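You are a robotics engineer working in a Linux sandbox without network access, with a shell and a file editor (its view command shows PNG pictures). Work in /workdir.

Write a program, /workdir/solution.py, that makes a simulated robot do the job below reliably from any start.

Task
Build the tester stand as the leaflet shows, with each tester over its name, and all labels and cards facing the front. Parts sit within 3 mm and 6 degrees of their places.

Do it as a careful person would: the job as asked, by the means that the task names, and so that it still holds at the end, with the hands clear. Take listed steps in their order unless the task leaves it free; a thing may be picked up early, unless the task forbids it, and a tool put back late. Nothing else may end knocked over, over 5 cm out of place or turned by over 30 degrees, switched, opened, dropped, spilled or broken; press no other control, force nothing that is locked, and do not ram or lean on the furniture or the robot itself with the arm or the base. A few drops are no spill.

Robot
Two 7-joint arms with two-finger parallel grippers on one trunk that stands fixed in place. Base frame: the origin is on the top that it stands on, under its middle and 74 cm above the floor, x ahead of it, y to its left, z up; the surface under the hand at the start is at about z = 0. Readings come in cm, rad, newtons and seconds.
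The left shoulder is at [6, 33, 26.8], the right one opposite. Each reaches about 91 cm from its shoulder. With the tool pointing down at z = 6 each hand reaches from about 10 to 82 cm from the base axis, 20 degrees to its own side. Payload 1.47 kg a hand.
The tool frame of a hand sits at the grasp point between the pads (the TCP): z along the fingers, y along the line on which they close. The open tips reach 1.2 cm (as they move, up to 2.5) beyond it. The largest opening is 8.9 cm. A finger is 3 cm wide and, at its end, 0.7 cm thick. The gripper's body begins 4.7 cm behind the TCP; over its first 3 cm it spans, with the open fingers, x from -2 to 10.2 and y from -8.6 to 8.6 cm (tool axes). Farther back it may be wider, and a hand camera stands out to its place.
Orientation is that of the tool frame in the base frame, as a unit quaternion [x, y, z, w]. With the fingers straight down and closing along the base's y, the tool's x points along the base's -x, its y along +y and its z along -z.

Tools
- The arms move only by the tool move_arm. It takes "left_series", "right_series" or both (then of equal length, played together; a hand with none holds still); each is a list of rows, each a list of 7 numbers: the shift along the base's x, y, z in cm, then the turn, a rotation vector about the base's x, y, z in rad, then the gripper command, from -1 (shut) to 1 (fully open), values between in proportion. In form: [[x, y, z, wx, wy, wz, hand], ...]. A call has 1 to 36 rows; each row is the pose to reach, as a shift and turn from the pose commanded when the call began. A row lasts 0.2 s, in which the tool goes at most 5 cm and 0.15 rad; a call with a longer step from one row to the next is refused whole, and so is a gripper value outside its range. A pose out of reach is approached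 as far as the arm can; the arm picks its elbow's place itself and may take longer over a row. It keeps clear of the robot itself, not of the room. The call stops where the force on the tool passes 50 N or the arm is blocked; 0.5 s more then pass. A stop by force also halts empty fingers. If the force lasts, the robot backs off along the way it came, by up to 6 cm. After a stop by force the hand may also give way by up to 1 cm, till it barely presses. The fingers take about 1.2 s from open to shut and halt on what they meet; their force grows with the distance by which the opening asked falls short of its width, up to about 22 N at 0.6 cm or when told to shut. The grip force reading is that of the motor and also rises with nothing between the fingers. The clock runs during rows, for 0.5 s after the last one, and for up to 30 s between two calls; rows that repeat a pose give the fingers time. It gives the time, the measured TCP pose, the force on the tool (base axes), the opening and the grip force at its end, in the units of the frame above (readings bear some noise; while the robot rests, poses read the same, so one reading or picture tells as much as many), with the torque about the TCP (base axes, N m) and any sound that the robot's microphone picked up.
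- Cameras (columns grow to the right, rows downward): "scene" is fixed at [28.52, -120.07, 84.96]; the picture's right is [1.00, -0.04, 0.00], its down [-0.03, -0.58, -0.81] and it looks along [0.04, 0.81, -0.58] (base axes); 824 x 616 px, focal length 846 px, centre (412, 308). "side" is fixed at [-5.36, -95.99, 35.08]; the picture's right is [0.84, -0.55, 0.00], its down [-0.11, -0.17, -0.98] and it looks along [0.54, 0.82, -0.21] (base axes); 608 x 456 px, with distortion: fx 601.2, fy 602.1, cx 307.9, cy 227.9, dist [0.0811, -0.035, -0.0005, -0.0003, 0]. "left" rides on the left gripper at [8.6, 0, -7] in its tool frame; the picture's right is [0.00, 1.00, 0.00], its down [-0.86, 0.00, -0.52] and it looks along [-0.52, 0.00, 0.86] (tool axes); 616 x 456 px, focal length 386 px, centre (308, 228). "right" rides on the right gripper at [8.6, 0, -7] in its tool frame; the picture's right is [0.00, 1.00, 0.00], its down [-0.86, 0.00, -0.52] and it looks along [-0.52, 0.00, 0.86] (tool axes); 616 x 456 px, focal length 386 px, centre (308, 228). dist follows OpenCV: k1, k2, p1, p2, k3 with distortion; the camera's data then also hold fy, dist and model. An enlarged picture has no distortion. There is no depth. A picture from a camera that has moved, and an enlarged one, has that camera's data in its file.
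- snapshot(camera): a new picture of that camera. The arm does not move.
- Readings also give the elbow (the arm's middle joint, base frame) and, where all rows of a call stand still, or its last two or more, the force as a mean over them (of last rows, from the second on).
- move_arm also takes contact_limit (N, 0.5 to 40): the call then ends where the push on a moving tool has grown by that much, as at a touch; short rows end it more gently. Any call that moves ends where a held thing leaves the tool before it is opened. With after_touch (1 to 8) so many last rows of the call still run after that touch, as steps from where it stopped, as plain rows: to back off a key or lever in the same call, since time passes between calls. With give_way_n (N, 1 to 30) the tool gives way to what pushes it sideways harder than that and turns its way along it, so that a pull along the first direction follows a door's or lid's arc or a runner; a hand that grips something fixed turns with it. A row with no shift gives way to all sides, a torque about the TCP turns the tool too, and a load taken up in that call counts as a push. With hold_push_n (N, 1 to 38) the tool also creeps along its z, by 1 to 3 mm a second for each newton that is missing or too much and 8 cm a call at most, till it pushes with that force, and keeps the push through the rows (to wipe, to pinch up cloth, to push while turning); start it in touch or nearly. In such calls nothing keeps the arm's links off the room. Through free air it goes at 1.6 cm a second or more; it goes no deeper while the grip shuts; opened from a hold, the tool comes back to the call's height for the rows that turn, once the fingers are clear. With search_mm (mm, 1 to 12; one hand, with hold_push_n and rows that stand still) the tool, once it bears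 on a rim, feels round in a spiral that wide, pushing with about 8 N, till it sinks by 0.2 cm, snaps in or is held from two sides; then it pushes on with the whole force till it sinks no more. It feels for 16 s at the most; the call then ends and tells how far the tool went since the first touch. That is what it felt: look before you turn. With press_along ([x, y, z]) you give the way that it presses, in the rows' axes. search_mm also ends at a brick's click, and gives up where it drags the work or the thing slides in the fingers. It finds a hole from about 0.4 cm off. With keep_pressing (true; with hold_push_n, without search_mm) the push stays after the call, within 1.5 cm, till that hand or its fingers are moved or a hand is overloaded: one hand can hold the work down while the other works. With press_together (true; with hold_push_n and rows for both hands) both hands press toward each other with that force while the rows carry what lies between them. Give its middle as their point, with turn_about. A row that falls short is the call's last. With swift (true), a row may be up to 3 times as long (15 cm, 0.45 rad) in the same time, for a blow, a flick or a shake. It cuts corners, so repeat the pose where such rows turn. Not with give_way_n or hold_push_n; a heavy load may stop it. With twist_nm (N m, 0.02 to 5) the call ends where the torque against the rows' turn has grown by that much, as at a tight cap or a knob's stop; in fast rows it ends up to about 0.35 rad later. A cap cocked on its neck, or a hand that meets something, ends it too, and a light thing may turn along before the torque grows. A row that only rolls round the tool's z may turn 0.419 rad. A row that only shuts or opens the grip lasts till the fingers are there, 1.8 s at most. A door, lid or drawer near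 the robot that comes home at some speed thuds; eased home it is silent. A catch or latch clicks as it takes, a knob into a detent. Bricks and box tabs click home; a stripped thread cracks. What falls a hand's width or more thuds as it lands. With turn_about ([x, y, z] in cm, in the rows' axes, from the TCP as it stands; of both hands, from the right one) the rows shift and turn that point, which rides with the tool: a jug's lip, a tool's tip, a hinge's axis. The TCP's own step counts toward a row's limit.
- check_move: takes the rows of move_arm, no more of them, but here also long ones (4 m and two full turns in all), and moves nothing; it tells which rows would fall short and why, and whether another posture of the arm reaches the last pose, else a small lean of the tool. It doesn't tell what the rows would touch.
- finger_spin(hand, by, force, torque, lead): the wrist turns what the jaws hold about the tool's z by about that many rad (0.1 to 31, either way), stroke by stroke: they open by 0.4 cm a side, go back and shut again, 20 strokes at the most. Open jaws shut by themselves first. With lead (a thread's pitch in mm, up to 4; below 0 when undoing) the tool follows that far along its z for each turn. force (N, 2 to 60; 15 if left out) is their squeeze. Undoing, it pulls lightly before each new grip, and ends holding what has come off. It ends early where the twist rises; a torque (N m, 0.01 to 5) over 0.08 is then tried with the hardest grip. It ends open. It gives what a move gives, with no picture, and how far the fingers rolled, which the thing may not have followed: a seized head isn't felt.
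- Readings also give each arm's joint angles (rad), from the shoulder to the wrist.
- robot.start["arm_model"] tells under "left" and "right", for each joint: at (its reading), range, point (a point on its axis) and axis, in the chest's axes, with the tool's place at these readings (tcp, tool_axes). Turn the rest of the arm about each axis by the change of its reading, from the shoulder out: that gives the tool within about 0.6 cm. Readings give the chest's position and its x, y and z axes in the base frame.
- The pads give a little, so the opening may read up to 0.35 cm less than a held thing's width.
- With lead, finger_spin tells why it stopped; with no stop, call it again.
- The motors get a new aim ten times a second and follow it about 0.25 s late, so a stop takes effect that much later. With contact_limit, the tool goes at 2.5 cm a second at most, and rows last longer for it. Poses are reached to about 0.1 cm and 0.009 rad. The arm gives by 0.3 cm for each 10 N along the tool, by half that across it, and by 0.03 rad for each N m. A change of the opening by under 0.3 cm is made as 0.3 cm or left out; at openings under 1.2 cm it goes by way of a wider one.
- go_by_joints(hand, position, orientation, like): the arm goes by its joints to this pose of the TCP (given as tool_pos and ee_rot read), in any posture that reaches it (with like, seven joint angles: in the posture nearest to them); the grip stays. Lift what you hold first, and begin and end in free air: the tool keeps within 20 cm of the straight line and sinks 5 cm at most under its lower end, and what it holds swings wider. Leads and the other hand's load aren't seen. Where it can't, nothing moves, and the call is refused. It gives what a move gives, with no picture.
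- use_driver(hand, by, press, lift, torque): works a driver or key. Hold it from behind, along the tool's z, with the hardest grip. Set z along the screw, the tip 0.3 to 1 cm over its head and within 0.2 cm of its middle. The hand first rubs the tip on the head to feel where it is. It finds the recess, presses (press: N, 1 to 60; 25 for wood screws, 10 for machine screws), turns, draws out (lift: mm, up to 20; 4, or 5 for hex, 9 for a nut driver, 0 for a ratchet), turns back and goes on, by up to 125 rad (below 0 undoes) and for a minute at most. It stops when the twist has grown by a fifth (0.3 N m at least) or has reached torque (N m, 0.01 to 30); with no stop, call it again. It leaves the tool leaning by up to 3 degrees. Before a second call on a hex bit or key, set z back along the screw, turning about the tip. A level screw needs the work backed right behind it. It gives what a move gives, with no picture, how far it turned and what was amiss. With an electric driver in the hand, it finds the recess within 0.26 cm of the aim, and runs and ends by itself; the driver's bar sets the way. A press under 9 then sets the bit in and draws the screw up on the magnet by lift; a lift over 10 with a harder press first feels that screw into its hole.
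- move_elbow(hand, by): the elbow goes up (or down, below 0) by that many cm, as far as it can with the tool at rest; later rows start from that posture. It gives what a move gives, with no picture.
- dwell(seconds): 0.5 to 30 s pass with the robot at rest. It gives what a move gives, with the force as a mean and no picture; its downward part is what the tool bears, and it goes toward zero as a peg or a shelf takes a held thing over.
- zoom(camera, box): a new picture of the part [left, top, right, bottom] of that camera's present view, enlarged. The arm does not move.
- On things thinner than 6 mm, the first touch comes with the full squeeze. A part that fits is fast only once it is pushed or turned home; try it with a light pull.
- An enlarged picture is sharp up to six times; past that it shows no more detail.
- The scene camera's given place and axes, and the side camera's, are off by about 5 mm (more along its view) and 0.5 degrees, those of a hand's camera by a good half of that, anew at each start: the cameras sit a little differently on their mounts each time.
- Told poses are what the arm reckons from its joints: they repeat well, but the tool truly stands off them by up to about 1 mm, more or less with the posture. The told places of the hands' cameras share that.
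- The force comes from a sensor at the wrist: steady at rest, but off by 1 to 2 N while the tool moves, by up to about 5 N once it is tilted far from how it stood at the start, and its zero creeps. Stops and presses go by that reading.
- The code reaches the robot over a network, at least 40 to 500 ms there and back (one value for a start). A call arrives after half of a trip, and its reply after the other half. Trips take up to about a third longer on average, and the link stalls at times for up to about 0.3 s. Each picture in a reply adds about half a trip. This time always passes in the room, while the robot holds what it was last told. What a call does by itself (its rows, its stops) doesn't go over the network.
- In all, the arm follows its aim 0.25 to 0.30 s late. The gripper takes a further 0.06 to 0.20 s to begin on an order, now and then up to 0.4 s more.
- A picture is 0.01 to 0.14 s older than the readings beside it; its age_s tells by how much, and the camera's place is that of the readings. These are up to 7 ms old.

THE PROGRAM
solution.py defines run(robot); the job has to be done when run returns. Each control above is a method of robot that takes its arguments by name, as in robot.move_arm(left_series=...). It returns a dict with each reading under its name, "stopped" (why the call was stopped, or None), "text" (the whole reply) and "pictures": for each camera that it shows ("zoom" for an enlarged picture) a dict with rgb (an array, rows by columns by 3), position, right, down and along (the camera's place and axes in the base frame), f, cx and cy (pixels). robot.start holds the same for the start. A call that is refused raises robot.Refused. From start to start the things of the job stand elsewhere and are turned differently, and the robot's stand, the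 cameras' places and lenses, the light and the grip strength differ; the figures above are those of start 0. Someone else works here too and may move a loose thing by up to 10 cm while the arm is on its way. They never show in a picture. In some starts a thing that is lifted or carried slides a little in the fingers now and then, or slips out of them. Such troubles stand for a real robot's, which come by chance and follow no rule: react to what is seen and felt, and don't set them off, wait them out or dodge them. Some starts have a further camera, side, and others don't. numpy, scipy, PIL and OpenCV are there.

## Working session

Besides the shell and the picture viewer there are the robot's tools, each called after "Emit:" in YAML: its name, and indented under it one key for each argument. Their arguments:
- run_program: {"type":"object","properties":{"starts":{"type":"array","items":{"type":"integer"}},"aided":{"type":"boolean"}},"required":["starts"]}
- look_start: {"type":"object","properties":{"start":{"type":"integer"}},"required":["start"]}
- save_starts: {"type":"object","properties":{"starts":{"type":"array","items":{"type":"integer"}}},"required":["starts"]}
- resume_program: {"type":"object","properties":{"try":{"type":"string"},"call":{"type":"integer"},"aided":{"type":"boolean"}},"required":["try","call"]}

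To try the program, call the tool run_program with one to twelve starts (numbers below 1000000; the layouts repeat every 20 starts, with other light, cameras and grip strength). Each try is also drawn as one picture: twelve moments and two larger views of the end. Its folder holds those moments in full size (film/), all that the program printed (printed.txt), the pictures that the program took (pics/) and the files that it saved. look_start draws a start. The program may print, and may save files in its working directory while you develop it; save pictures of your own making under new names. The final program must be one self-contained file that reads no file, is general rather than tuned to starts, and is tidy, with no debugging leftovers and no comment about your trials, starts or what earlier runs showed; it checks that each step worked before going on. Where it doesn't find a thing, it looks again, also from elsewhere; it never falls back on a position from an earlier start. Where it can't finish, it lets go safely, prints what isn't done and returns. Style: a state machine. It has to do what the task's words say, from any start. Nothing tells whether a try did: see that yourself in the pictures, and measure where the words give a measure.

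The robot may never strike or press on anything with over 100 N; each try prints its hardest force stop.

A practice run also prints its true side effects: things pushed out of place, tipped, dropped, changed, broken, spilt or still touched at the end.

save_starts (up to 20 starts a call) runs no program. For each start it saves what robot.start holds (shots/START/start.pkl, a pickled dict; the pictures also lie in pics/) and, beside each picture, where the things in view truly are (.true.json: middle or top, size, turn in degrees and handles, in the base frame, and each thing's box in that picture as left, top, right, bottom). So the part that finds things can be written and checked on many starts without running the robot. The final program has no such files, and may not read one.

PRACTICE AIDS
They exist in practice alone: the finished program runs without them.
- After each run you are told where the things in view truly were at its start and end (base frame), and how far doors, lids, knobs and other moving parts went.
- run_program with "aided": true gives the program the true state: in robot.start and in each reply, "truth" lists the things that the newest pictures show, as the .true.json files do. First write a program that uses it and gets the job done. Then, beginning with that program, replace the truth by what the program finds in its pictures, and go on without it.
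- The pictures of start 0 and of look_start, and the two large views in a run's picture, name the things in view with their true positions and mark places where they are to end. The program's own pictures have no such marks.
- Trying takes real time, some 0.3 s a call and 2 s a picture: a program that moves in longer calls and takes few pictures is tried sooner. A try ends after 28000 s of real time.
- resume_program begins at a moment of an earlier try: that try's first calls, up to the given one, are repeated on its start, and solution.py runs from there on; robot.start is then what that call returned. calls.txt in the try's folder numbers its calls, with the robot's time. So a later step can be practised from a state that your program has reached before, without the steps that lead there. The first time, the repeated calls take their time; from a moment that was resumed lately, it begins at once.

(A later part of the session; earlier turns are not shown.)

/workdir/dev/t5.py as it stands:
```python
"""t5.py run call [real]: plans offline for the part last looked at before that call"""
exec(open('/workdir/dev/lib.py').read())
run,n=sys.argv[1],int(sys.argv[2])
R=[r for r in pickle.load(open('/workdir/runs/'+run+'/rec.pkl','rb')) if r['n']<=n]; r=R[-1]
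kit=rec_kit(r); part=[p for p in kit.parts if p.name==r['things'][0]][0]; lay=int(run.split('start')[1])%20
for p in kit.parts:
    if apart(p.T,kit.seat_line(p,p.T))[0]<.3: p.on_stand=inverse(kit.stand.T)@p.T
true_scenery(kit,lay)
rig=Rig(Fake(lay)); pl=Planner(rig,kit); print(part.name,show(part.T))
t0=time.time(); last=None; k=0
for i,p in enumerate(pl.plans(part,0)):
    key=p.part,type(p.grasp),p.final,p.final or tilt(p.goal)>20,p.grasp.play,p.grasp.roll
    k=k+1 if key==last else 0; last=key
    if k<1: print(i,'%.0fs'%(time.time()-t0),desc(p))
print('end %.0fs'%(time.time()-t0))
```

```bash
cd /workdir && cat src/k_job.py; cat dev/dbg.py; cat dev/inj.py
```

```text
# ---------------------------------------------------------------- the job

ROUNDS_PER_PART, RECOVERIES = 16, 24
PLACE_TOLERANCE, TURN_TOLERANCE = 0.3, 6.0
SLACK = 0.05
TOUCH = 4.0
HEAVIEST_PART = 2.5


class Job:
    """The state machine: each state is a method that returns the next one."""

    def __init__(self, robot):
        self.rig, self.kit = Rig(robot), Kit()
        self.planner = Planner(self.rig, self.kit)
        self.mover = Mover(self.rig, self.planner)
        self.eyes = Eyes(self.rig, self.kit, self.mover)
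        self.part = self.plan = self.load = None
        self.surveyed, self.front_known, self.tare = False, False, 0.0
        self.rounds = collections.Counter()

    def run(self):
        state = self.survey
        while state:
            try:
                state = state()
            except (Trouble, self.rig.robot.Refused) as trouble:
                print(f"Trouble: {trouble}.")
                state = self.recover

    @property
    def side(self):
        return self.plan.side

    def spend_round(self, what, limit):
        self.rounds[what] += 1
        return self.rounds[what] <= limit

    def survey(self):
        """Calibrates both cameras on the stand and finds the boards and parts."""
        kit, eyes = self.kit, self.eyes
        for side, board in zip(SIDES, (kit.card_board, kit.tester_board)):
            self.mover.park(other(side))
            for _ in range(3):
                eyes.find(kit.stand, [side])
                if eyes.calibrate(side):
                    break
            else:
                raise Trouble("the stand can't be measured")
            views = eyes.hunt(board, kit.likely_place(board), [side])
            for part in kit.parts:
                if kit.home(part) is board:
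                    eyes.search(part, views, board.middle())
        for part in kit.parts:
            if not part.known:
                eyes.find(part)
        self.surveyed = True
        return self.choose

    def choose(self):
        """Takes up the first step of the leaflet that is not done."""
        self.part = next((part for part in self.kit.parts if not part.seated), None)
        if self.part is None:
            return self.review
        return self.locate if self.spend_round(self.part, ROUNDS_PER_PART) else self.finish

    def locate(self):
        part = self.part
        self.eyes.find(part)
        if part.fallen:
            self.eyes.inspect(part)
        self.front_known = not part.label or self.eyes.read_label(part)
        if self.front_known and self.in_place(part) and self.seat([part], self.eyes.front_pictures([part])):
            return self.choose
        return self.make_plan

    def in_place(self, part):
        distance, angle = min(apart(part.T, self.kit.seat_line(part, seat)) for seat in self.kit.seats(part))
        return distance < PLACE_TOLERANCE and angle < TURN_TOLERANCE

    def seat(self, parts, views):
        """Notes which of the parts the pictures show in place. Returns whether all are."""
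        seen = self.eyes.measure_seated(parts, views)
        for part in parts:
            part.on_stand = inverse(self.kit.stand.T) @ part.T if part in seen and self.in_place(part) else None
            if not part.seated:
                print(f"The {part.name} is not seen in its place.")
        return all(part.seated for part in parts)

    def make_plan(self):
        """Chooses the next move; a part whose front can't be told where it is is first set down elsewhere."""
        for side in SIDES:
            self.mover.park(side)
        plans = self.planner.plans(self.part, self.rounds["relays", self.part])
        plan = next((plan for plan in plans if (self.front_known or not plan.final) and self.planner.workable(plan)), None)
        if plan is None:
            self.eyes.find_scenery()
            raise Trouble(f"no hand can take the {self.part.name}")
        self.plan, self.part, plan.part.T = plan, plan.part, plan.start
        return self.approach

    def hover(self):
        return self.planner.hover(self.part, self.part.T, self.plan.grasp)

    def approach(self):
        """Brings the open hand over the part and makes sure that nothing there was moved meanwhile."""
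        part, side, eyes = self.part, self.side, self.eyes
        self.rig.grip(side, self.plan.grasp.approach_opening)
        if not self.mover.go(side, self.hover(), roll=self.plan.roll):
            raise Trouble(f"the way to the {part.name} is barred")
        if not eyes.track(side, part):
            print(f"The {part.name} is not where it was.")
            eyes.hunt(part, part.middle())
            return self.choose
        views = [self.rig.snapshot(side)]
        strays = [thing for thing in self.kit.things(part) if eyes.has_strayed(thing, views)
                  and thing not in (self.kit.card_board, self.kit.tester_board)]
        if strays and self.spend_round(("strays", part), 1):
            eyes.take_stock(nearer_first(strays[0].middle()), strays[0].middle())
            return self.choose
        return self.drag if isinstance(self.plan.grasp, Touch) else self.take

    def drag(self):
        rig, part, side, plan = self.rig, self.part, self.side, self.plan
        self.mover.nudge(side, self.hover())
        touch = part.T @ plan.grasp.tool
        if rig.feel(side, raised(touch, 0.8), 0.5, TOUCH) or not rig.feel(side, raised(touch, -0.8), 0.1, TOUCH - 1):
            raise Trouble(f"the fingers missed the {part.name}")
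        here, move = rig.tool(side), plan.goal @ inverse(plan.start)
        rig.rub(side, move @ here)
        part.T, part.views = rig.tool(side) @ inverse(here) @ part.T, []
        self.rise(side)
        return self.choose

    def take(self):
        rig, part, grasp, side = self.rig, self.part, self.plan.grasp, self.side
        self.mover.nudge(side, self.hover())
        target = part.T @ grasp.entry
        touched = rig.feel(side, target, 0.5, TOUCH + 1)
        if touched and rig.tool(side)[2, 3] > target[2, 3] + 0.4:
            raise Trouble(f"the fingers met something at the {part.name}")
        if not self.eyes.track(side, part, DOUBTFUL) or apart(target, part.T @ grasp.entry)[0] > 0.6:
            raise Trouble(f"the {part.name} is not between the fingers")
        target = part.T @ grasp.entry
        target[2, 3] = rig.tool(side)[2, 3] + (0.25 if touched else max(-0.1, target[2, 3] - rig.tool(side)[2, 3]))
        if apart(rig.tool(side), target)[0] > 0.08:
            self.mover.nudge(side, target)
        self.tare = rig.weight(side)
        rig.grip(side, 0.0)
        if not self.grips():
            raise Trouble(f"the grip on the {part.name} missed")
        held = inverse(rig.tool(side)) @ part.T @ grasp.entry @ inverse(grasp.tool)
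        self.load = Load(part, grasp, held, held, part.T)
        self.mover.working, part.views = side, []
        return self.lift

    def lift(self):
        rig, side = self.rig, self.side
        stopped = rig.feel(side, raised(rig.tool(side), self.planner.lift_height(self.part, self.part.T)), 0.5, 12)
        if stopped:
            raise Trouble(f"lifting the {self.part.name} ended early: {stopped}")
        if rig.weight(side) - self.tare > HEAVIEST_PART:
            rig.feel(side, self.load.origin @ inverse(self.load.held), 0.2, TOUCH)
            self.let_go()
            raise Trouble(f"the {self.part.name} was caught on something")
        if not self.holds():
            raise Trouble(f"the {self.part.name} did not come up")
        return self.carry

    def grips(self):
        """Whether the shut fingers stand as far apart as the part is wide."""
        return abs(self.rig.width(self.side) - self.plan.grasp.width + 0.15) < 0.45

    def holds(self):
        return self.grips() and self.eyes.check_load(self.side, self.load)

    def goal(self, height):
        """The tool pose that has the part that high over where it is to go."""
        goal = self.kit.seat_line(self.part, self.plan.goal) if self.plan.final else self.plan.goal
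        return raised(goal, height) @ inverse(self.load.held)

    def carry(self):
        if not self.mover.go(self.side, self.goal(CARRY_GAP + self.plan.final * self.part.depth), self.load):
            raise Trouble(f"the way with the {self.part.name} is barred")
        self.part.T = self.rig.tool(self.side) @ self.load.held
        return self.align if self.plan.final else self.set_down

    def miss(self):
        """How far the part's foot is from lying straight over its mouth."""
        wanted = self.kit.seat_line(self.part, self.plan.goal)
        foot = self.part.corners[::2]
        now = self.rig.tool(self.side) @ self.load.held
        return np.linalg.norm((carry(now, foot) - carry(wanted, foot))[:, :2], axis=1).max()

    def align(self):
        """Measures the part against its seat and corrects till it hangs straight over it."""
        part, side, azimuths = self.part, self.side, [45, 8]
        for round_ in range(5):
            if not (self.eyes.measure_load(side, self.load, azimuths) and self.grips()):
                raise Trouble(f"the {part.name} is not in the hand")
            azimuths.reverse()
            if not self.mover.make_room(side, [Leg(self.rig.tool(side), self.goal(part.drop))]):
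                raise Trouble(f"the {side} arm can't bring the {part.name} down to its seat")
            first_miss = self.miss()
            for _ in range(5 if round_ else 2):
                if round_ and self.miss() < SLACK:
                    break
                self.mover.nudge(side, self.goal(part.depth + HOVER_GAP))
            if round_ and first_miss < 3 * SLACK:
                return self.insert
        raise Trouble(f"the {part.name} does not come to rest over its seat")

    def insert(self):
        """Lowers the part, slowly through the mouth and onto the seat, till it bears."""
        rig, part, side = self.rig, self.part, self.side
        start = rig.tool(side)
        height = start[2, 3] - self.goal(0)[2, 3]
        end = part.drop or -0.3
        heights = [height]
        while heights[-1] > end:
            slow = heights[-1] > part.depth - 0.4 or heights[-1] < 0.8
            heights.append(max(end, heights[-1] - (0.1 if slow else 0.35)))
        rig.play(side, [raised(start, h - height) for h in heights[1:]], contact_limit=TOUCH)
        left = rig.tool(side)[2, 3] - self.goal(0)[2, 3]
        if left < part.drop + 0.25:
            return self.release
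        if not self.spend_round(part, ROUNDS_PER_PART):
            raise Trouble(f"the {part.name} does not go in")
        rig.feel(side, start, 0.4, 12)
        return self.align

    def set_down(self):
        rig, side = self.rig, self.side
        if not self.holds():
            raise Trouble(f"the {self.part.name} is not in the hand")
        self.rounds["relays", self.part] += 1
        self.mover.nudge(side, self.goal(CARRY_GAP))
        rig.feel(side, self.goal(0.6), 0.5, TOUCH)
        rig.feel(side, self.goal(-0.5), 0.1, TOUCH)
        self.let_go()
        self.mover.working = None
        return self.choose

    def let_go(self):
        rig, part, side, grasp = self.rig, self.part, self.side, self.load.grasp
        part.T = rig.tool(side) @ self.load.held
        rig.grip(side, grasp.release_opening)
        self.load = None
        self.rise(side)

    def rise(self, side):
        here = self.rig.tool(side)
        self.rig.feel(side, raised(here, self.hover()[2, 3] - here[2, 3]), 0.5, TOUCH + 2)

    def release(self):
        self.let_go()
        return self.verify

    def verify(self):
        part = self.part
        part.T = self.kit.seat_line(part, self.plan.goal)
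        sides = [self.side] + [other(self.side)] * self.eyes.watch_seat(other(self.side), part, 45)
        self.seat([part], [view for side in sides for view in self.eyes.seat_pictures(side, part)])
        self.mover.working = None
        return self.choose

    def review(self):
        """Looks the finished stand over from the front; what is amiss is taken up again."""
        kit = self.kit
        self.eyes.find(kit.stand)
        views = self.eyes.front_pictures(kit.parts)
        self.seat(kit.parts, views)
        for part, view in zip(itertools.cycle([kit.stand, *kit.parts]), views):
            if part in kit.parts and part.label and shows_print(view, part, kit.things(part)) is False:
                print(f"The {part.name} does not face the front.")
                part.on_stand = None
        done = all(part.seated for part in kit.parts)
        return self.finish if done or not self.spend_round("review", 2) else self.choose

    def recover(self):
        """Goes on with a part that is still held, or else gets the hands clear and looks anew."""
        if not self.spend_round("recover", RECOVERIES):
            return self.finish
        if self.plan:
            self.planner.note_failure(self.plan)
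        if self.load and self.holds():
            self.withdraw(self.side)
            self.load.setbacks += 1
            if self.load.setbacks <= 3:
                self.eyes.find(self.kit.stand, [other(self.side)])
                return self.carry
            self.put_back()
        lost, self.load, self.mover.working = self.load, None, None
        for side in SIDES:
            if self.rig.opening[side] == 0:
                self.rig.grip(side, self.plan.grasp.release_opening)
            self.withdraw(side)
        if lost:
            return self.assess
        return self.choose if self.surveyed else self.survey

    def assess(self):
        """Finds a part that fell, and checks the seated ones, which it may have hit."""
        self.part.known, place = False, self.rig.tool(self.side)[:3, 3]
        self.eyes.find_scenery()
        self.eyes.hunt(self.part, place)
        seated = [part for part in self.kit.parts if part.seated]
        if seated:
            self.seat(seated, self.eyes.front_pictures(seated))
        return self.choose

    def withdraw(self, side):
        here = self.rig.tool(side)
        if here[2, 3] < 22:
            self.rig.feel(side, raised(here, 22 - here[2, 3]), 0.5, 12)

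    def put_back(self):
        """Returns a held part to where it was taken from or, failing that, lowers it where it is."""
        with contextlib.suppress(Trouble):
            self.mover.go(self.side, raised(self.load.origin, 4.5) @ inverse(self.load.held), self.load)
        here = self.rig.tool(self.side)
        self.rig.feel(self.side, raised(here, -(here @ self.load.held)[2, 3]), 0.3, TOUCH)
        self.let_go()

    def finish(self):
        self.mover.working = None
        with contextlib.suppress(Trouble, self.rig.robot.Refused):
            if self.load:
                self.put_back()
            for side in SIDES:
                self.mover.park(side)
        undone = [part.name for part in self.kit.parts if not part.seated]
        print("Not done: " + ", ".join(undone) + "." if undone else "The tester stand is built.")


def run(robot):
    Job(robot).run()
import pickle, time, json
np.set_printoptions(precision=2,suppress=True,linewidth=170)
_LOG=open('log.txt','w')
_ARM=open('arm.txt','w')
def log(*a): print(*a,file=_LOG,flush=True)
def show(T): return '%s y%.1f t%.1f'%(np.round(T[:3,3],2),heading(T),tilt(T))
NAMES={'stand':'tester stand','night lotion':'night lotion tester','foot talc':'foot talc tester','hand lotion':'hand lotion tester','left post':'grooved post','right post':'grooved post'}
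class Proxy:
    def __init__(s,r): s.r=r; s.start=r.start; s.Refused=r.Refused; s.n=0; s.truth={}; s.take(r.start); s.t=0
    def take(s,rep):
        new={}
        for t in rep.get('truth') or []: new.setdefault(t['name'],[]).append(t)
        s.truth.update(new)
    def __getattr__(s,name):
        def call(**k):
            s.n+=1; rep=getattr(s.r,name)(**k); s.take(rep); s.t=rep.get('time_s',s.t)
            for p in (rep.get('pictures') or {}).values(): p['id']='%03d_%s'%(s.n,'zoom' if name=='zoom' else k.get('camera'))
            if name=='check_move' and 'fall short' in rep['text']: log('      #%d short'%s.n,rep['text'][:150])
            if name in('move_arm','go_by_joints','move_elbow'):
                h='left' if 'left_series' in k or k.get('hand')=='left' else 'right'
                print(s.n,name,h,rep[h+'_tool_pos'],'yaw %.0f'%hand_yaw(pose(turn=Rotation.from_quat(rep[h+'_ee_rot']).as_matrix())),'q',np.degrees(rep[h+'_joint angles']).round().astype(int),'elbow',rep[h+'_elbow'],'easy %.0f'%JOB.planner.easy_roll(h,pose(rep[h+'_tool_pos'],Rotation.from_quat(rep[h+'_ee_rot']).as_matrix())),file=_ARM,flush=True)
                if rep['stopped'] or 'contact_limit' in k or 'sound' in rep['text']:
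                    log('      #%d %s %s'%(s.n,name,h),rep[h+'_tool_pos'],'F',rep[h+'_contact_force'],'w',rep[h+'_grip_width'],(rep['stopped'] or '')[:75],{a:b for a,b in rep.items() if 'sound' in a} or '')
            return rep
        return call
def true_of(thing):
    c=PX.truth.get(NAMES.get(thing.name,thing.name))
    return min(c,key=lambda t:np.linalg.norm(np.array(t['centre'])-thing.middle())) if c else None
def versus(thing):
    t=true_of(thing)
    if not t: return ''
    o='err %s'%np.round(thing.middle()-t['centre'],2)
    if t.get('yaw') is not None: o+=' dyaw %.1f'%wrapped(heading(thing.T)-t['yaw'])
    return o+(' ttilt %s'%t['tilt'] if t.get('tilt') else '')
def draw(view,things,others=()):
    im=np.ascontiguousarray((255*(view.rgb[:,:,::-1]/255.)**.8).astype('u1'))
    for t in things:
        m=EdgeMatch(view,t,.15,list(things)+list(others))
        if not len(m.local): continue
        close=(m.belief*(np.abs(m.found)<np.maximum(.05*m.scale,1)[:,None])).max(1)
        for p,c in zip(m.pixels,close): cv2.circle(im,(int(p[0]*8),int(p[1]*8)),8,(0,255,0) if c>.4 else (0,0,255),-1,cv2.LINE_AA,3)
    return im[::-1,::-1].copy()
VIEWS=[]; REC=[]
_vinit=View.__init__
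def _vi(s,picture,*a,**k):
    _vinit(s,picture,*a,**k); s.id=picture.get('id'); s.truth=dict(PX.truth)
    if s.id: VIEWS.append(s)
View.__init__=_vi
def record(tag,things,views):
    kit=JOB.kit
    REC.append(dict(tag=tag,n=PX.n,things=[t.name for t in things],poses={t.name:t.T.copy() for t in kit.things()+kit.known_scenery()+list(things)},
        views=[dict(id=v.id,white=v.mount.white,mount=v.mount.T.copy(),error=v.error.T.copy(),side=v.side,hands=[(h.T,h.shape.boxes[0][0][1]*2,len(h.shape.boxes)) for h in v.limbs[:2]],arms=[a.balls for a in v.limbs[2:]],truth=v.truth) for v in views]))
    del VIEWS[:-26]
    for v in VIEWS: v.blurs.clear()
def wrap(name,things_of):
    f=getattr(Eyes,name)
    def g(s,*a,**k):
        first=PX.n; r=None
        try:
            r=f(s,*a,**k); return r
        finally:
            things=things_of(s,*a); views=a[1] if name=='measure_seated' else [v for v in VIEWS if int(v.id.split('_')[0])>first]
            record(name,things,views)
            for t in things: log('    #%d %s %s %s -> %s'%(PX.n,name,t.name,a[0] if isinstance(a[0],str) else '',r if name!='measure_seated' else t in (r or [])),show(t.T),versus(t),'sup',[round(float(support([v],t,s.kit.things(t))),2) for v in views] if len(views)<10 else round(support(views,t,s.kit.things(t)),2))
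    setattr(Eyes,name,g)
wrap('track',lambda s,side,t,*a:[t]); wrap('calibrate',lambda s,side:[s.kit.stand])
wrap('measure_load',lambda s,side,load,*a:[load.part,s.kit.stand,*s.kit.mates(load.part)]); wrap('measure_seated',lambda s,parts,*a:[*parts,s.kit.stand])
wrap('inspect',lambda s,p:[p]); wrap('check_load',lambda s,side,load:[load.part])
_strayed=Eyes.has_strayed
def _st(s,thing,views):
    r=_strayed(s,thing,views)
    if r: record('strayed',[thing],views); log('    #%d STRAYED'%PX.n,thing.name,versus(thing),[round(float(support([v],thing,s.kit.things(thing),.2)),2) for v in views])
    return r
Eyes.has_strayed=_st
_search=Eyes.search
def _se(s,thing,views,near):
    t0=time.process_time(); r=_search(s,thing,views,near); record('search',[thing],views); REC[-1]['near']=near; REC[-1]['ok']=r
    log('    #%d search %s -> %s'%(PX.n,thing.name,r),show(thing.T),versus(thing),'sup %.2f'%support(views,thing,s.kit.things(thing),least=.45),'cpu %.0f'%(time.process_time()-t0)); return r
Eyes.search=_se
_ink=ink
def ink(view,part,others):
    r=_ink(view,part,others); record('label',[part],[view]); log('    #%d ink'%PX.n,part.name,r and round(float(r),3)); return r
def wrap_state(name):
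    f=getattr(Job,name)
    def g(s,*a):
        log('#%d t=%.0f rt=%.0f %s %s'%(PX.n,PX.t,time.time()-T0,name.upper(),s.part.name if s.part else ''))
        try: r=f(s,*a)
        except Exception as e: log('  TROUBLE',e); raise
        if name=='make_plan':
            p=s.plan; g=p.grasp.tool
            log('  plan',p.side,'cost %.1f w %.1f yaw %.0f>%.0f lean %.0f'%(p.cost,p.grasp.width,hand_yaw(s.part.T@g),hand_yaw(p.goal@g),np.degrees(np.arcsin(-g[2,0]))),'final' if p.final else 'relay '+show(p.goal))
        if name=='take' and s.load: log('  width %.2f'%s.rig.width(s.side),'held-nominal',step_between(inverse(s.load.grasp.tool),s.load.held)*[1,1,1,57,57,57])
        if name=='lift': log('  weight %.1f'%(s.rig.weight(s.side)-s.tare))
        if name=='align' and s.load: log('  miss %.3f'%s.miss(),'held-nominal',step_between(inverse(s.load.grasp.tool),s.load.held)*[1,1,1,57,57,57])
        if name=='insert' and s.load: log('  left %.2f'%(s.rig.tool(s.side)[2,3]-s.goal(0)[2,3]))
        if name=='verify': log('  on stand',step_between(s.part.seat,inverse(s.kit.stand.T)@s.part.T)*[1,1,1,57,57,57])
        if name=='survey': log('  mounts',[step_between(np.eye(4),s.rig.mount[h].T)*[1,1,1,57,57,57] for h in SIDES])
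        return r
    setattr(Job,name,g)
for _n,_f in list(vars(Job).items()):
    if callable(_f) and _f.__code__.co_argcount==1 and _n not in('run','miss','let_go','holds','put_back','hover','grips'): wrap_state(_n)
def run(robot):
    global PX,JOB,T0
    T0=time.time(); PX=Proxy(robot); JOB=Job(PX)
    try: JOB.run()
    finally: pickle.dump(REC,open('rec.pkl','wb')); log('END cpu %.0f rss %.0f MB'%(time.process_time(),__import__('resource').getrusage(0).ru_maxrss/1e3))
# injection harness: DROPS = {part name: count}; PHASES = weights for lift, carry, align
import random
RNG=random.Random(); ARMED=[None]; LEFT=dict(DROPS); SKIPPED=set(); SUM=open('sum.txt','w')
def note(*a): print('#%d'%PX.n,*a,file=SUM,flush=True); log('  ***',*a)
def truth_line(part):
    t=true_of(part); return t and '%s yaw %s tilt %s'%(t['centre'],t.get('yaw'),t.get('tilt'))
def slip(rig,side):
    rig.grip(side,rig.width(side)+1.0); rig.play(side,[rig.tool(side)]*2); rig.grip(side,0.0)
def fire(job,phase):
    if ARMED[0]==phase:
        ARMED[0]=None; LEFT[job.part.name]-=1; job.rounds.clear(); note('DROP',job.part.name,phase); return True
_take=Job.take
def take(s):
    r=_take(s)
    ARMED[0]=RNG.choices(('lift','carry','align'),PHASES)[0] if LEFT.get(s.part.name,0)>0 and s.plan.final else None
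    return r
Job.take=take
_holds=Job.holds
def holds(s):
    if fire(s,'lift'): slip(s.rig,s.side)
    return _holds(s)
Job.holds=holds
_follow=Rig.follow
def follow(rig,side,legs,*a,**k):
    if JOB.load and side==JOB.side and fire(JOB,'carry'):
        poses=[T for leg in legs for T in leg.eased(*GENTLE)]; n=RNG.randrange(1,len(poses)); first=max(0,n-8)
        if first: rig.play(side,poses[:first])
        rows=rig.rows(side,rig.tool(side),poses[first:n+3])
        for row in rows[n-first:]: row[6]=2*min(OPEN,rig.width(side)+1.5)/OPEN-1
        rig.reply=rig.robot.move_arm(**{side+'_series':rows}); rig.grip(side,0.0)
        return 'injected: the held thing left the tool'
    return _follow(rig,side,legs,*a,**k)
Rig.follow=follow
_measure=Eyes.measure_load
def measure_load(s,side,load,*a):
    if ARMED[0]=='align' and RNG.random()<.7 and fire(JOB,'align'): slip(s.rig,side); raise Trouble('injected: left the tool')
    return _measure(s,side,load,*a)
Eyes.measure_load=measure_load
_plan=Job.make_plan
def make_plan(s):
    r=_plan(s); p=s.plan
    note('plan',s.part.name,truth_line(s.part),type(p.grasp).__name__,p.grasp.play,p.grasp.roll,p.side,'final' if p.final else 'to '+show(p.goal)); return r
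Job.make_plan=make_plan
_recover=Job.recover
def recover(s):
    if time.time()-T0>CAP: note('CAP'); return None
    s.rounds['recover']=0; return _recover(s)
Job.recover=recover
_print=print
def print(*a,**k):
    if 'file' not in k: _print('#%d'%PX.n,*[str(x)[:130] for x in a],file=SUM,flush=True)
    _print(*a,**k)
_choose=Job.choose
def choose(s):
    part=next((p for p in s.kit.parts if not p.seated),None)
    if time.time()-T0>CAP or s.rounds['noplan',part]>=2 or s.rounds[part]>7:
        note('GIVE UP',part and part.name,part and truth_line(part)); return None
    if not any(LEFT.values()) and all(p.seated for p in s.kit.parts if p.name in DROPS): note('ALL DONE'); return None
    return _choose(s)
Job.choose=choose
_mp=Job.make_plan
def make_plan2(s):
    try: return _mp(s)
    except Trouble: s.rounds['noplan',s.part]+=1; raise
Job.make_plan=make_plan2
```

```bash
cd /workdir && cat dev/st.py dev/ed.py dev/lib.py dev/plib.py dev/t9.py; ls runs/036_start131 | head -20; grep -h -A1 "MAKE_PLAN price" runs/03[0-6]*/log.txt | grep plan | sort | uniq -c | sort -rn | head -30
```

```text
import glob,re,sys,collections
carries=collections.Counter(); drops=collections.defaultdict(list); slides=collections.defaultdict(list); widths=collections.defaultdict(list)
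for f in sorted(glob.glob('runs/*/log.txt')):
    if int(f[5:8])<int(sys.argv[1]) or glob.glob(f[:-7]+'sum.txt'): continue
    part=None; first=False
    for l in open(f):
        m=re.match(r'#\d+ t=\S+ rt=\S+ (\w+) (.*)',l)
        if m:
            part=m[2].replace('right ','').replace('left ','').strip(); st=m[1]
            if st=='LIFT': carries[part]+=1; first=True
        if l.startswith('  width'): widths[part].append(float(l.split()[1]))
        if 'TROUBLE' in l and 'left the tool' in l: drops[part].append(f[5:-8].replace('_start','/')+st[0]+re.search(r'row (\d+)',l)[1])
        if l.startswith('  miss') and first:
            first=False; v=[float(x) for x in l.split('[')[1].replace(']','').split()]
            if abs(v[2])>.2 or abs(v[0])>.3: slides[part].append('%.1f'%((v[2]**2+v[0]**2)**.5))
for p in carries: print(p,carries[p],'drops',drops[p],'slides',*slides[p]); 
for p in ('price ticket','header card'): print(p,sorted(widths[p]))
def sub(path,a,b,cnt=1):
    path=path if '/' in path else __import__('glob').glob('/workdir/src/%s_*.py'%path)[0]
    s=open(path).read(); assert a in s,(path,a); open(path,'w').write(s.replace(a,b) if cnt==0 else s.replace(a,b,cnt))

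def between(letter,a,b,new):
    p=__import__('glob').glob('/workdir/src/%s_*.py'%letter)[0]; s=open(p).read(); i=s.index(a); j=s.index(b,i) if b else len(s)
    open(p,'w').write(s[:i]+new+s[j:])
import glob,sys,os,pickle,time,json
exec(compile(''.join(open(f).read() for f in sorted(glob.glob('/workdir/src/*.py'))),'all','exec'))
sys.path.insert(0,'/workdir/dev')
from mont import mont
np.set_printoptions(precision=2,suppress=True,linewidth=170)
def show(T): return '%s yaw %.1f tilt %.1f'%(np.round(T[:3,3],2),heading(T),tilt(T))
class Fake:
    class Refused(Exception): pass
    def __init__(s,n): s.start=pickle.load(open(f'/workdir/shots/{n}/start.pkl','rb'))
    def check_move(s,**k): return {'text':''}
NAMES={'stand':'tester stand','night lotion':'night lotion tester','foot talc':'foot talc tester','hand lotion':'hand lotion tester'}
def truth_kit(n):
    T={}
    for f in glob.glob(f'/workdir/shots/{n}/pics/*.true.json'):
        for t in json.load(open(f))['things']: T[t['name'],tuple(t['centre'])]=t
    kit=Kit()
    posts=sorted((t for t in T.values() if t['name']=='grooved post'),key=lambda t:t['centre'][1])
    for th in (kit.stand,kit.card_board,kit.tester_board,*kit.parts):
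        c=[t for t in T.values() if t['name']==NAMES.get(th.name,th.name)]
        if th in kit.posts: c=posts[kit.posts.index(th):][:1]
        if not c or c[0].get('yaw') is None: continue
        t=c[0]; th.T=pose((*t['centre'][:2],t['foot_top_z'][0]))@spin(EZ,t['yaw']); th.known=True
    return kit
@functools.lru_cache(None)
def pic_map(run):
    calls=[int(l.split()[0]) for l in open(run+'/calls.txt') if l.split()[-1] in('zoom','snapshot')]
    files=sorted((os.path.basename(f)[:-4] for f in glob.glob(run+'/pics/*.png') if not os.path.basename(f).startswith('000')),key=lambda f:int(f.split('_')[0]))
    assert len(calls)==len(files),(len(calls),len(files))
    return dict(zip(calls,files))
def load_pic(run,id):
    id=pic_map(run)[int(id.split('_')[0])]
    j=json.load(open(f'{run}/pics/{id}.json')); j['rgb']=cv2.imread(f'{run}/pics/{id}.png')[:,:,::-1]; return j
def load_view(run,v,with_error=True):
    hands=[Placed(T,gripper_shape(w,n==len(gripper_boxes(3.0)))) for T,w,n in v['hands']]
    for b in v.get('arms',()): a=Arm(b[:2]); a.balls=b; hands.append(a)
    m=Mount(); m.T=v['mount'].copy(); m.white=v.get('white'); o=View(load_pic(run,v['id']),v.get('side'),m,Placed(v['error'].copy()) if with_error else None,hands); o.id=v['id']; o.truth=v['truth']; return o
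def rec_kit(r):
    kit=Kit()
    for t in (kit.stand,kit.card_board,kit.tester_board,*kit.parts,*kit.scenery):
        if t.name in r['poses']: t.T=r['poses'][t.name].copy(); t.known=True
    return kit
def draw(view,things,others=(),flip=True):
    im=np.ascontiguousarray((255*(view.rgb[:,:,::-1]/255.)**.8).astype('u1'))
    for t in things:
        m=EdgeMatch(view,t,.15,list(things)+list(others))
        if not len(m.local): continue
        close=(m.belief*(np.abs(m.found)<np.maximum(.05*m.scale,1)[:,None])).max(1)
        for p,c in zip(m.pixels,close): cv2.circle(im,(int(p[0]*8),int(p[1]*8)),8,(0,255,0) if c>.4 else (0,0,255),-1,cv2.LINE_AA,3)
    return im[::-1,::-1].copy() if flip else im
def snapshots(run):
    """full snapshots of a run with the last poses known in it"""
    R=pickle.load(open(run+'/rec.pkl','rb')); seen=set(); out=[]
    for r in R:
        for v in r['views']:
            if v['id'] not in seen and 'zoom' not in v['id']: seen.add(v['id']); out.append((r,v))
    return R,out
def whites(run,R):
    kit=rec_kit(R[-1]); W={}
    for side,r in zip(SIDES,[r for r in R if r['tag']=='calibrate']):
        P=carry(kit.stand.T,[(x,y,2.4) for x in(-7,-4,4,7) for y in(-3,3)])
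        W[side]=np.median(np.vstack([sample(w.rgb,w.project(P)[0]) for w in (load_view(run,v) for v in r['views'])]),0)
    return W
def true_scenery(kit,n):
    T={}
    for f in glob.glob('/workdir/shots/%d/pics/*.true.json'%n):
        for t in json.load(open(f))['things']: T[t['name']]=t
    def P(n): t=T[n]; return pose((*t['centre'][:2],0))@spin(EZ,t['yaw'])
    for th,tr in zip(kit.scenery,(P('linen basket')@shift(0,-11.2),P('tester stand leaflet')@shift(0,-9.65))): th.T=tr; th.known=True
def desc(p):
    g=p.grasp.tool; t=p.start@g
    return '%s %s %s%.1f at%.1f play%.1f roll%.0f yaw %.0f>%.0f tilt %.0f'%(p.part.name,type(p.grasp).__name__,p.side[0].upper(),p.cost,g[2,3],p.grasp.play,p.grasp.roll,hand_yaw(t),hand_yaw(p.goal@g),180-tilt(t))+('' if p.final else ' @'+show(p.goal)+' | '+desc(p.sequels[0]))
import numpy as np, pickle
from scipy.spatial.transform import Rotation as R
D=R.from_quat([0,1,0,0])
def ori(yaw=0,lean=0,side=0):
    return R.from_euler('z',yaw,degrees=True)*R.from_euler('x',side,degrees=True)*R.from_euler('y',-lean,degrees=True)*D
class P:
    def __init__(s,robot):
        s.r=robot; s.st=robot.start; s.g={'left':1,'right':1}; s.log=[]
        s.cmd={h:(np.array(s.st[h+'_tool_pos']),R.from_quat(s.st[h+'_ee_rot'])) for h in s.g}
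        s.truth={}
        for t in s.st.get('truth') or []: s.truth.setdefault(t['name'],[]).append(t)
    def go(s,hand,p=None,rot=None,g=None,hold=0,step=4,**kw):
        p0,r0=s.cmd[hand]
        p=p0 if p is None else np.array(p,float); rot=r0 if rot is None else rot
        if g is not None: s.g[hand]=g
        d=p-p0; w=(rot*r0.inv()).as_rotvec()
        n=int(max(np.linalg.norm(d)/step,np.linalg.norm(w)/0.13))+1
        rows=[list(d*(i+1)/n)+list(w*(i+1)/n)+[s.g[hand]] for i in range(n)]
        rows+=[rows[-1]]*hold
        s.st=s.r.move_arm(**{hand+'_series':rows},**kw)
        st=s.st
        s.cmd[hand]=(p,rot)
        pm,rm=np.array(st[hand+'_tool_pos']),R.from_quat(st[hand+'_ee_rot'])
        if st['stopped'] or np.linalg.norm(pm-p)>.4: s.cmd[hand]=(pm,rm)
        print(hand,'t',st['time_s'],'pos',pm,'err',np.round(pm-p,2),np.round(np.degrees((rm*rot.inv()).as_rotvec()),1),'F',st[hand+'_contact_force'],'w',st[hand+'_grip_width'],st[hand+'_gripper_force'],'q',st[hand+'_joint angles'],st['stopped'] or '')
        return st
    def snap(s,cam,tag=''):
        r=s.r.snapshot(camera=cam); s.keep(r,cam,cam,tag); return r['pictures'][cam]
    def keep(s,r,key,cam,tag):
        s.log.append(dict(tag=tag,cam=cam,pic=r['pictures'][key],st={k:v for k,v in s.st.items() if k not in('pictures','text')},rk=[k for k in r]))
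    def zoom(s,cam,box,tag=''):
        r=s.r.zoom(camera=cam,box=[int(b) for b in box]); s.keep(r,'zoom',cam,tag); return r['pictures']['zoom']
    def campose(s,cam):
        if cam in('left','right'):
            p=np.array(s.st[cam+'_tool_pos']); r=R.from_quat(s.st[cam+'_ee_rot'])
            return dict(position=p+r.apply([8.6,0,-7]),right=r.apply([0,1,0]),down=r.apply([-.856,0,-.517]),along=r.apply([-.517,0,.856]),f=385.7,cx=308,cy=228,W=616,H=456)
        c=dict(s.r.start['pictures'][cam]); c['H'],c['W']=c['rgb'].shape[:2]; return c
    def zoom_at(s,cam,X,size,tag=''):
        c=s.campose(cam); d=np.array(X)-c['position']; z=d@c['along']
        u=c['cx']+c['f']*(d@c['right'])/z; v=c['cy']+c['f']*(d@c['down'])/z
        w=min(c['W'],c['f']*size/z); h=w*c['H']/c['W']
        l=np.clip(u-w/2,0,c['W']-w); t=np.clip(v-h/2,0,c['H']-h)
        return s.zoom(cam,[l,t,l+w,t+h],tag)
    def look(s,hand,X,dist,rot,up=0):
        a=np.radians(up)
        ray=rot.apply(np.cos(a)*np.array([-.517,0,.856])+np.sin(a)*np.array([.856,0,.517]))
        return s.go(hand,np.array(X)-dist*ray-rot.apply([8.6,0,-7]),rot,hold=1)
    def save(s): pickle.dump(s.log,open('log.pkl','wb'))
exec(open('/workdir/dev/t5.py').read().split('t0=time')[0])
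w=Ways(pl,part,2); t0=time.time()
print('endings',len(w.endings),[(round(g.tool[2,3],1),round(hand_yaw(s@g.tool)),round(180-tilt(s@g.tool)),c.round(1).tolist()) for g,s,c in w.endings[:6]],'%.0fs'%(time.time()-t0))
print('standing',len(w.standing_stops),[show(s[0].start) for s in w.standing_stops[:6]],'%.0fs'%(time.time()-t0))
print('lying',len(w.lying_stops),'%.0fs'%(time.time()-t0))
for s in w.lying_stops[:4]: print('  ',show(s[0].start),desc(s[0]))
tk=w.takes(part.T,w.holds); print('takes',len(tk))
print('relay',len(w.relaying(part.T,w.holds,w.lying_stops)))
arm.txt
calls.txt
film
film.png
log.txt
pics
printed.txt
rec.pkl
solution.py
      1   plan right cost 4.4 w 0.2 yaw 103>-77 lean 10 final
      1   plan right cost 2.7 w 0.2 yaw -92>-96 lean -15 final
      1   plan right cost 2.6 w 0.2 yaw -90>-80 lean -15 final
      1   plan right cost 2.5 w 0.2 yaw -93>-88 lean -15 final
      1   plan right cost 2.5 w 0.2 yaw -89>-88 lean -15 final
      1   plan left cost 2.3 w 0.2 yaw 90>91 lean 12 final
```

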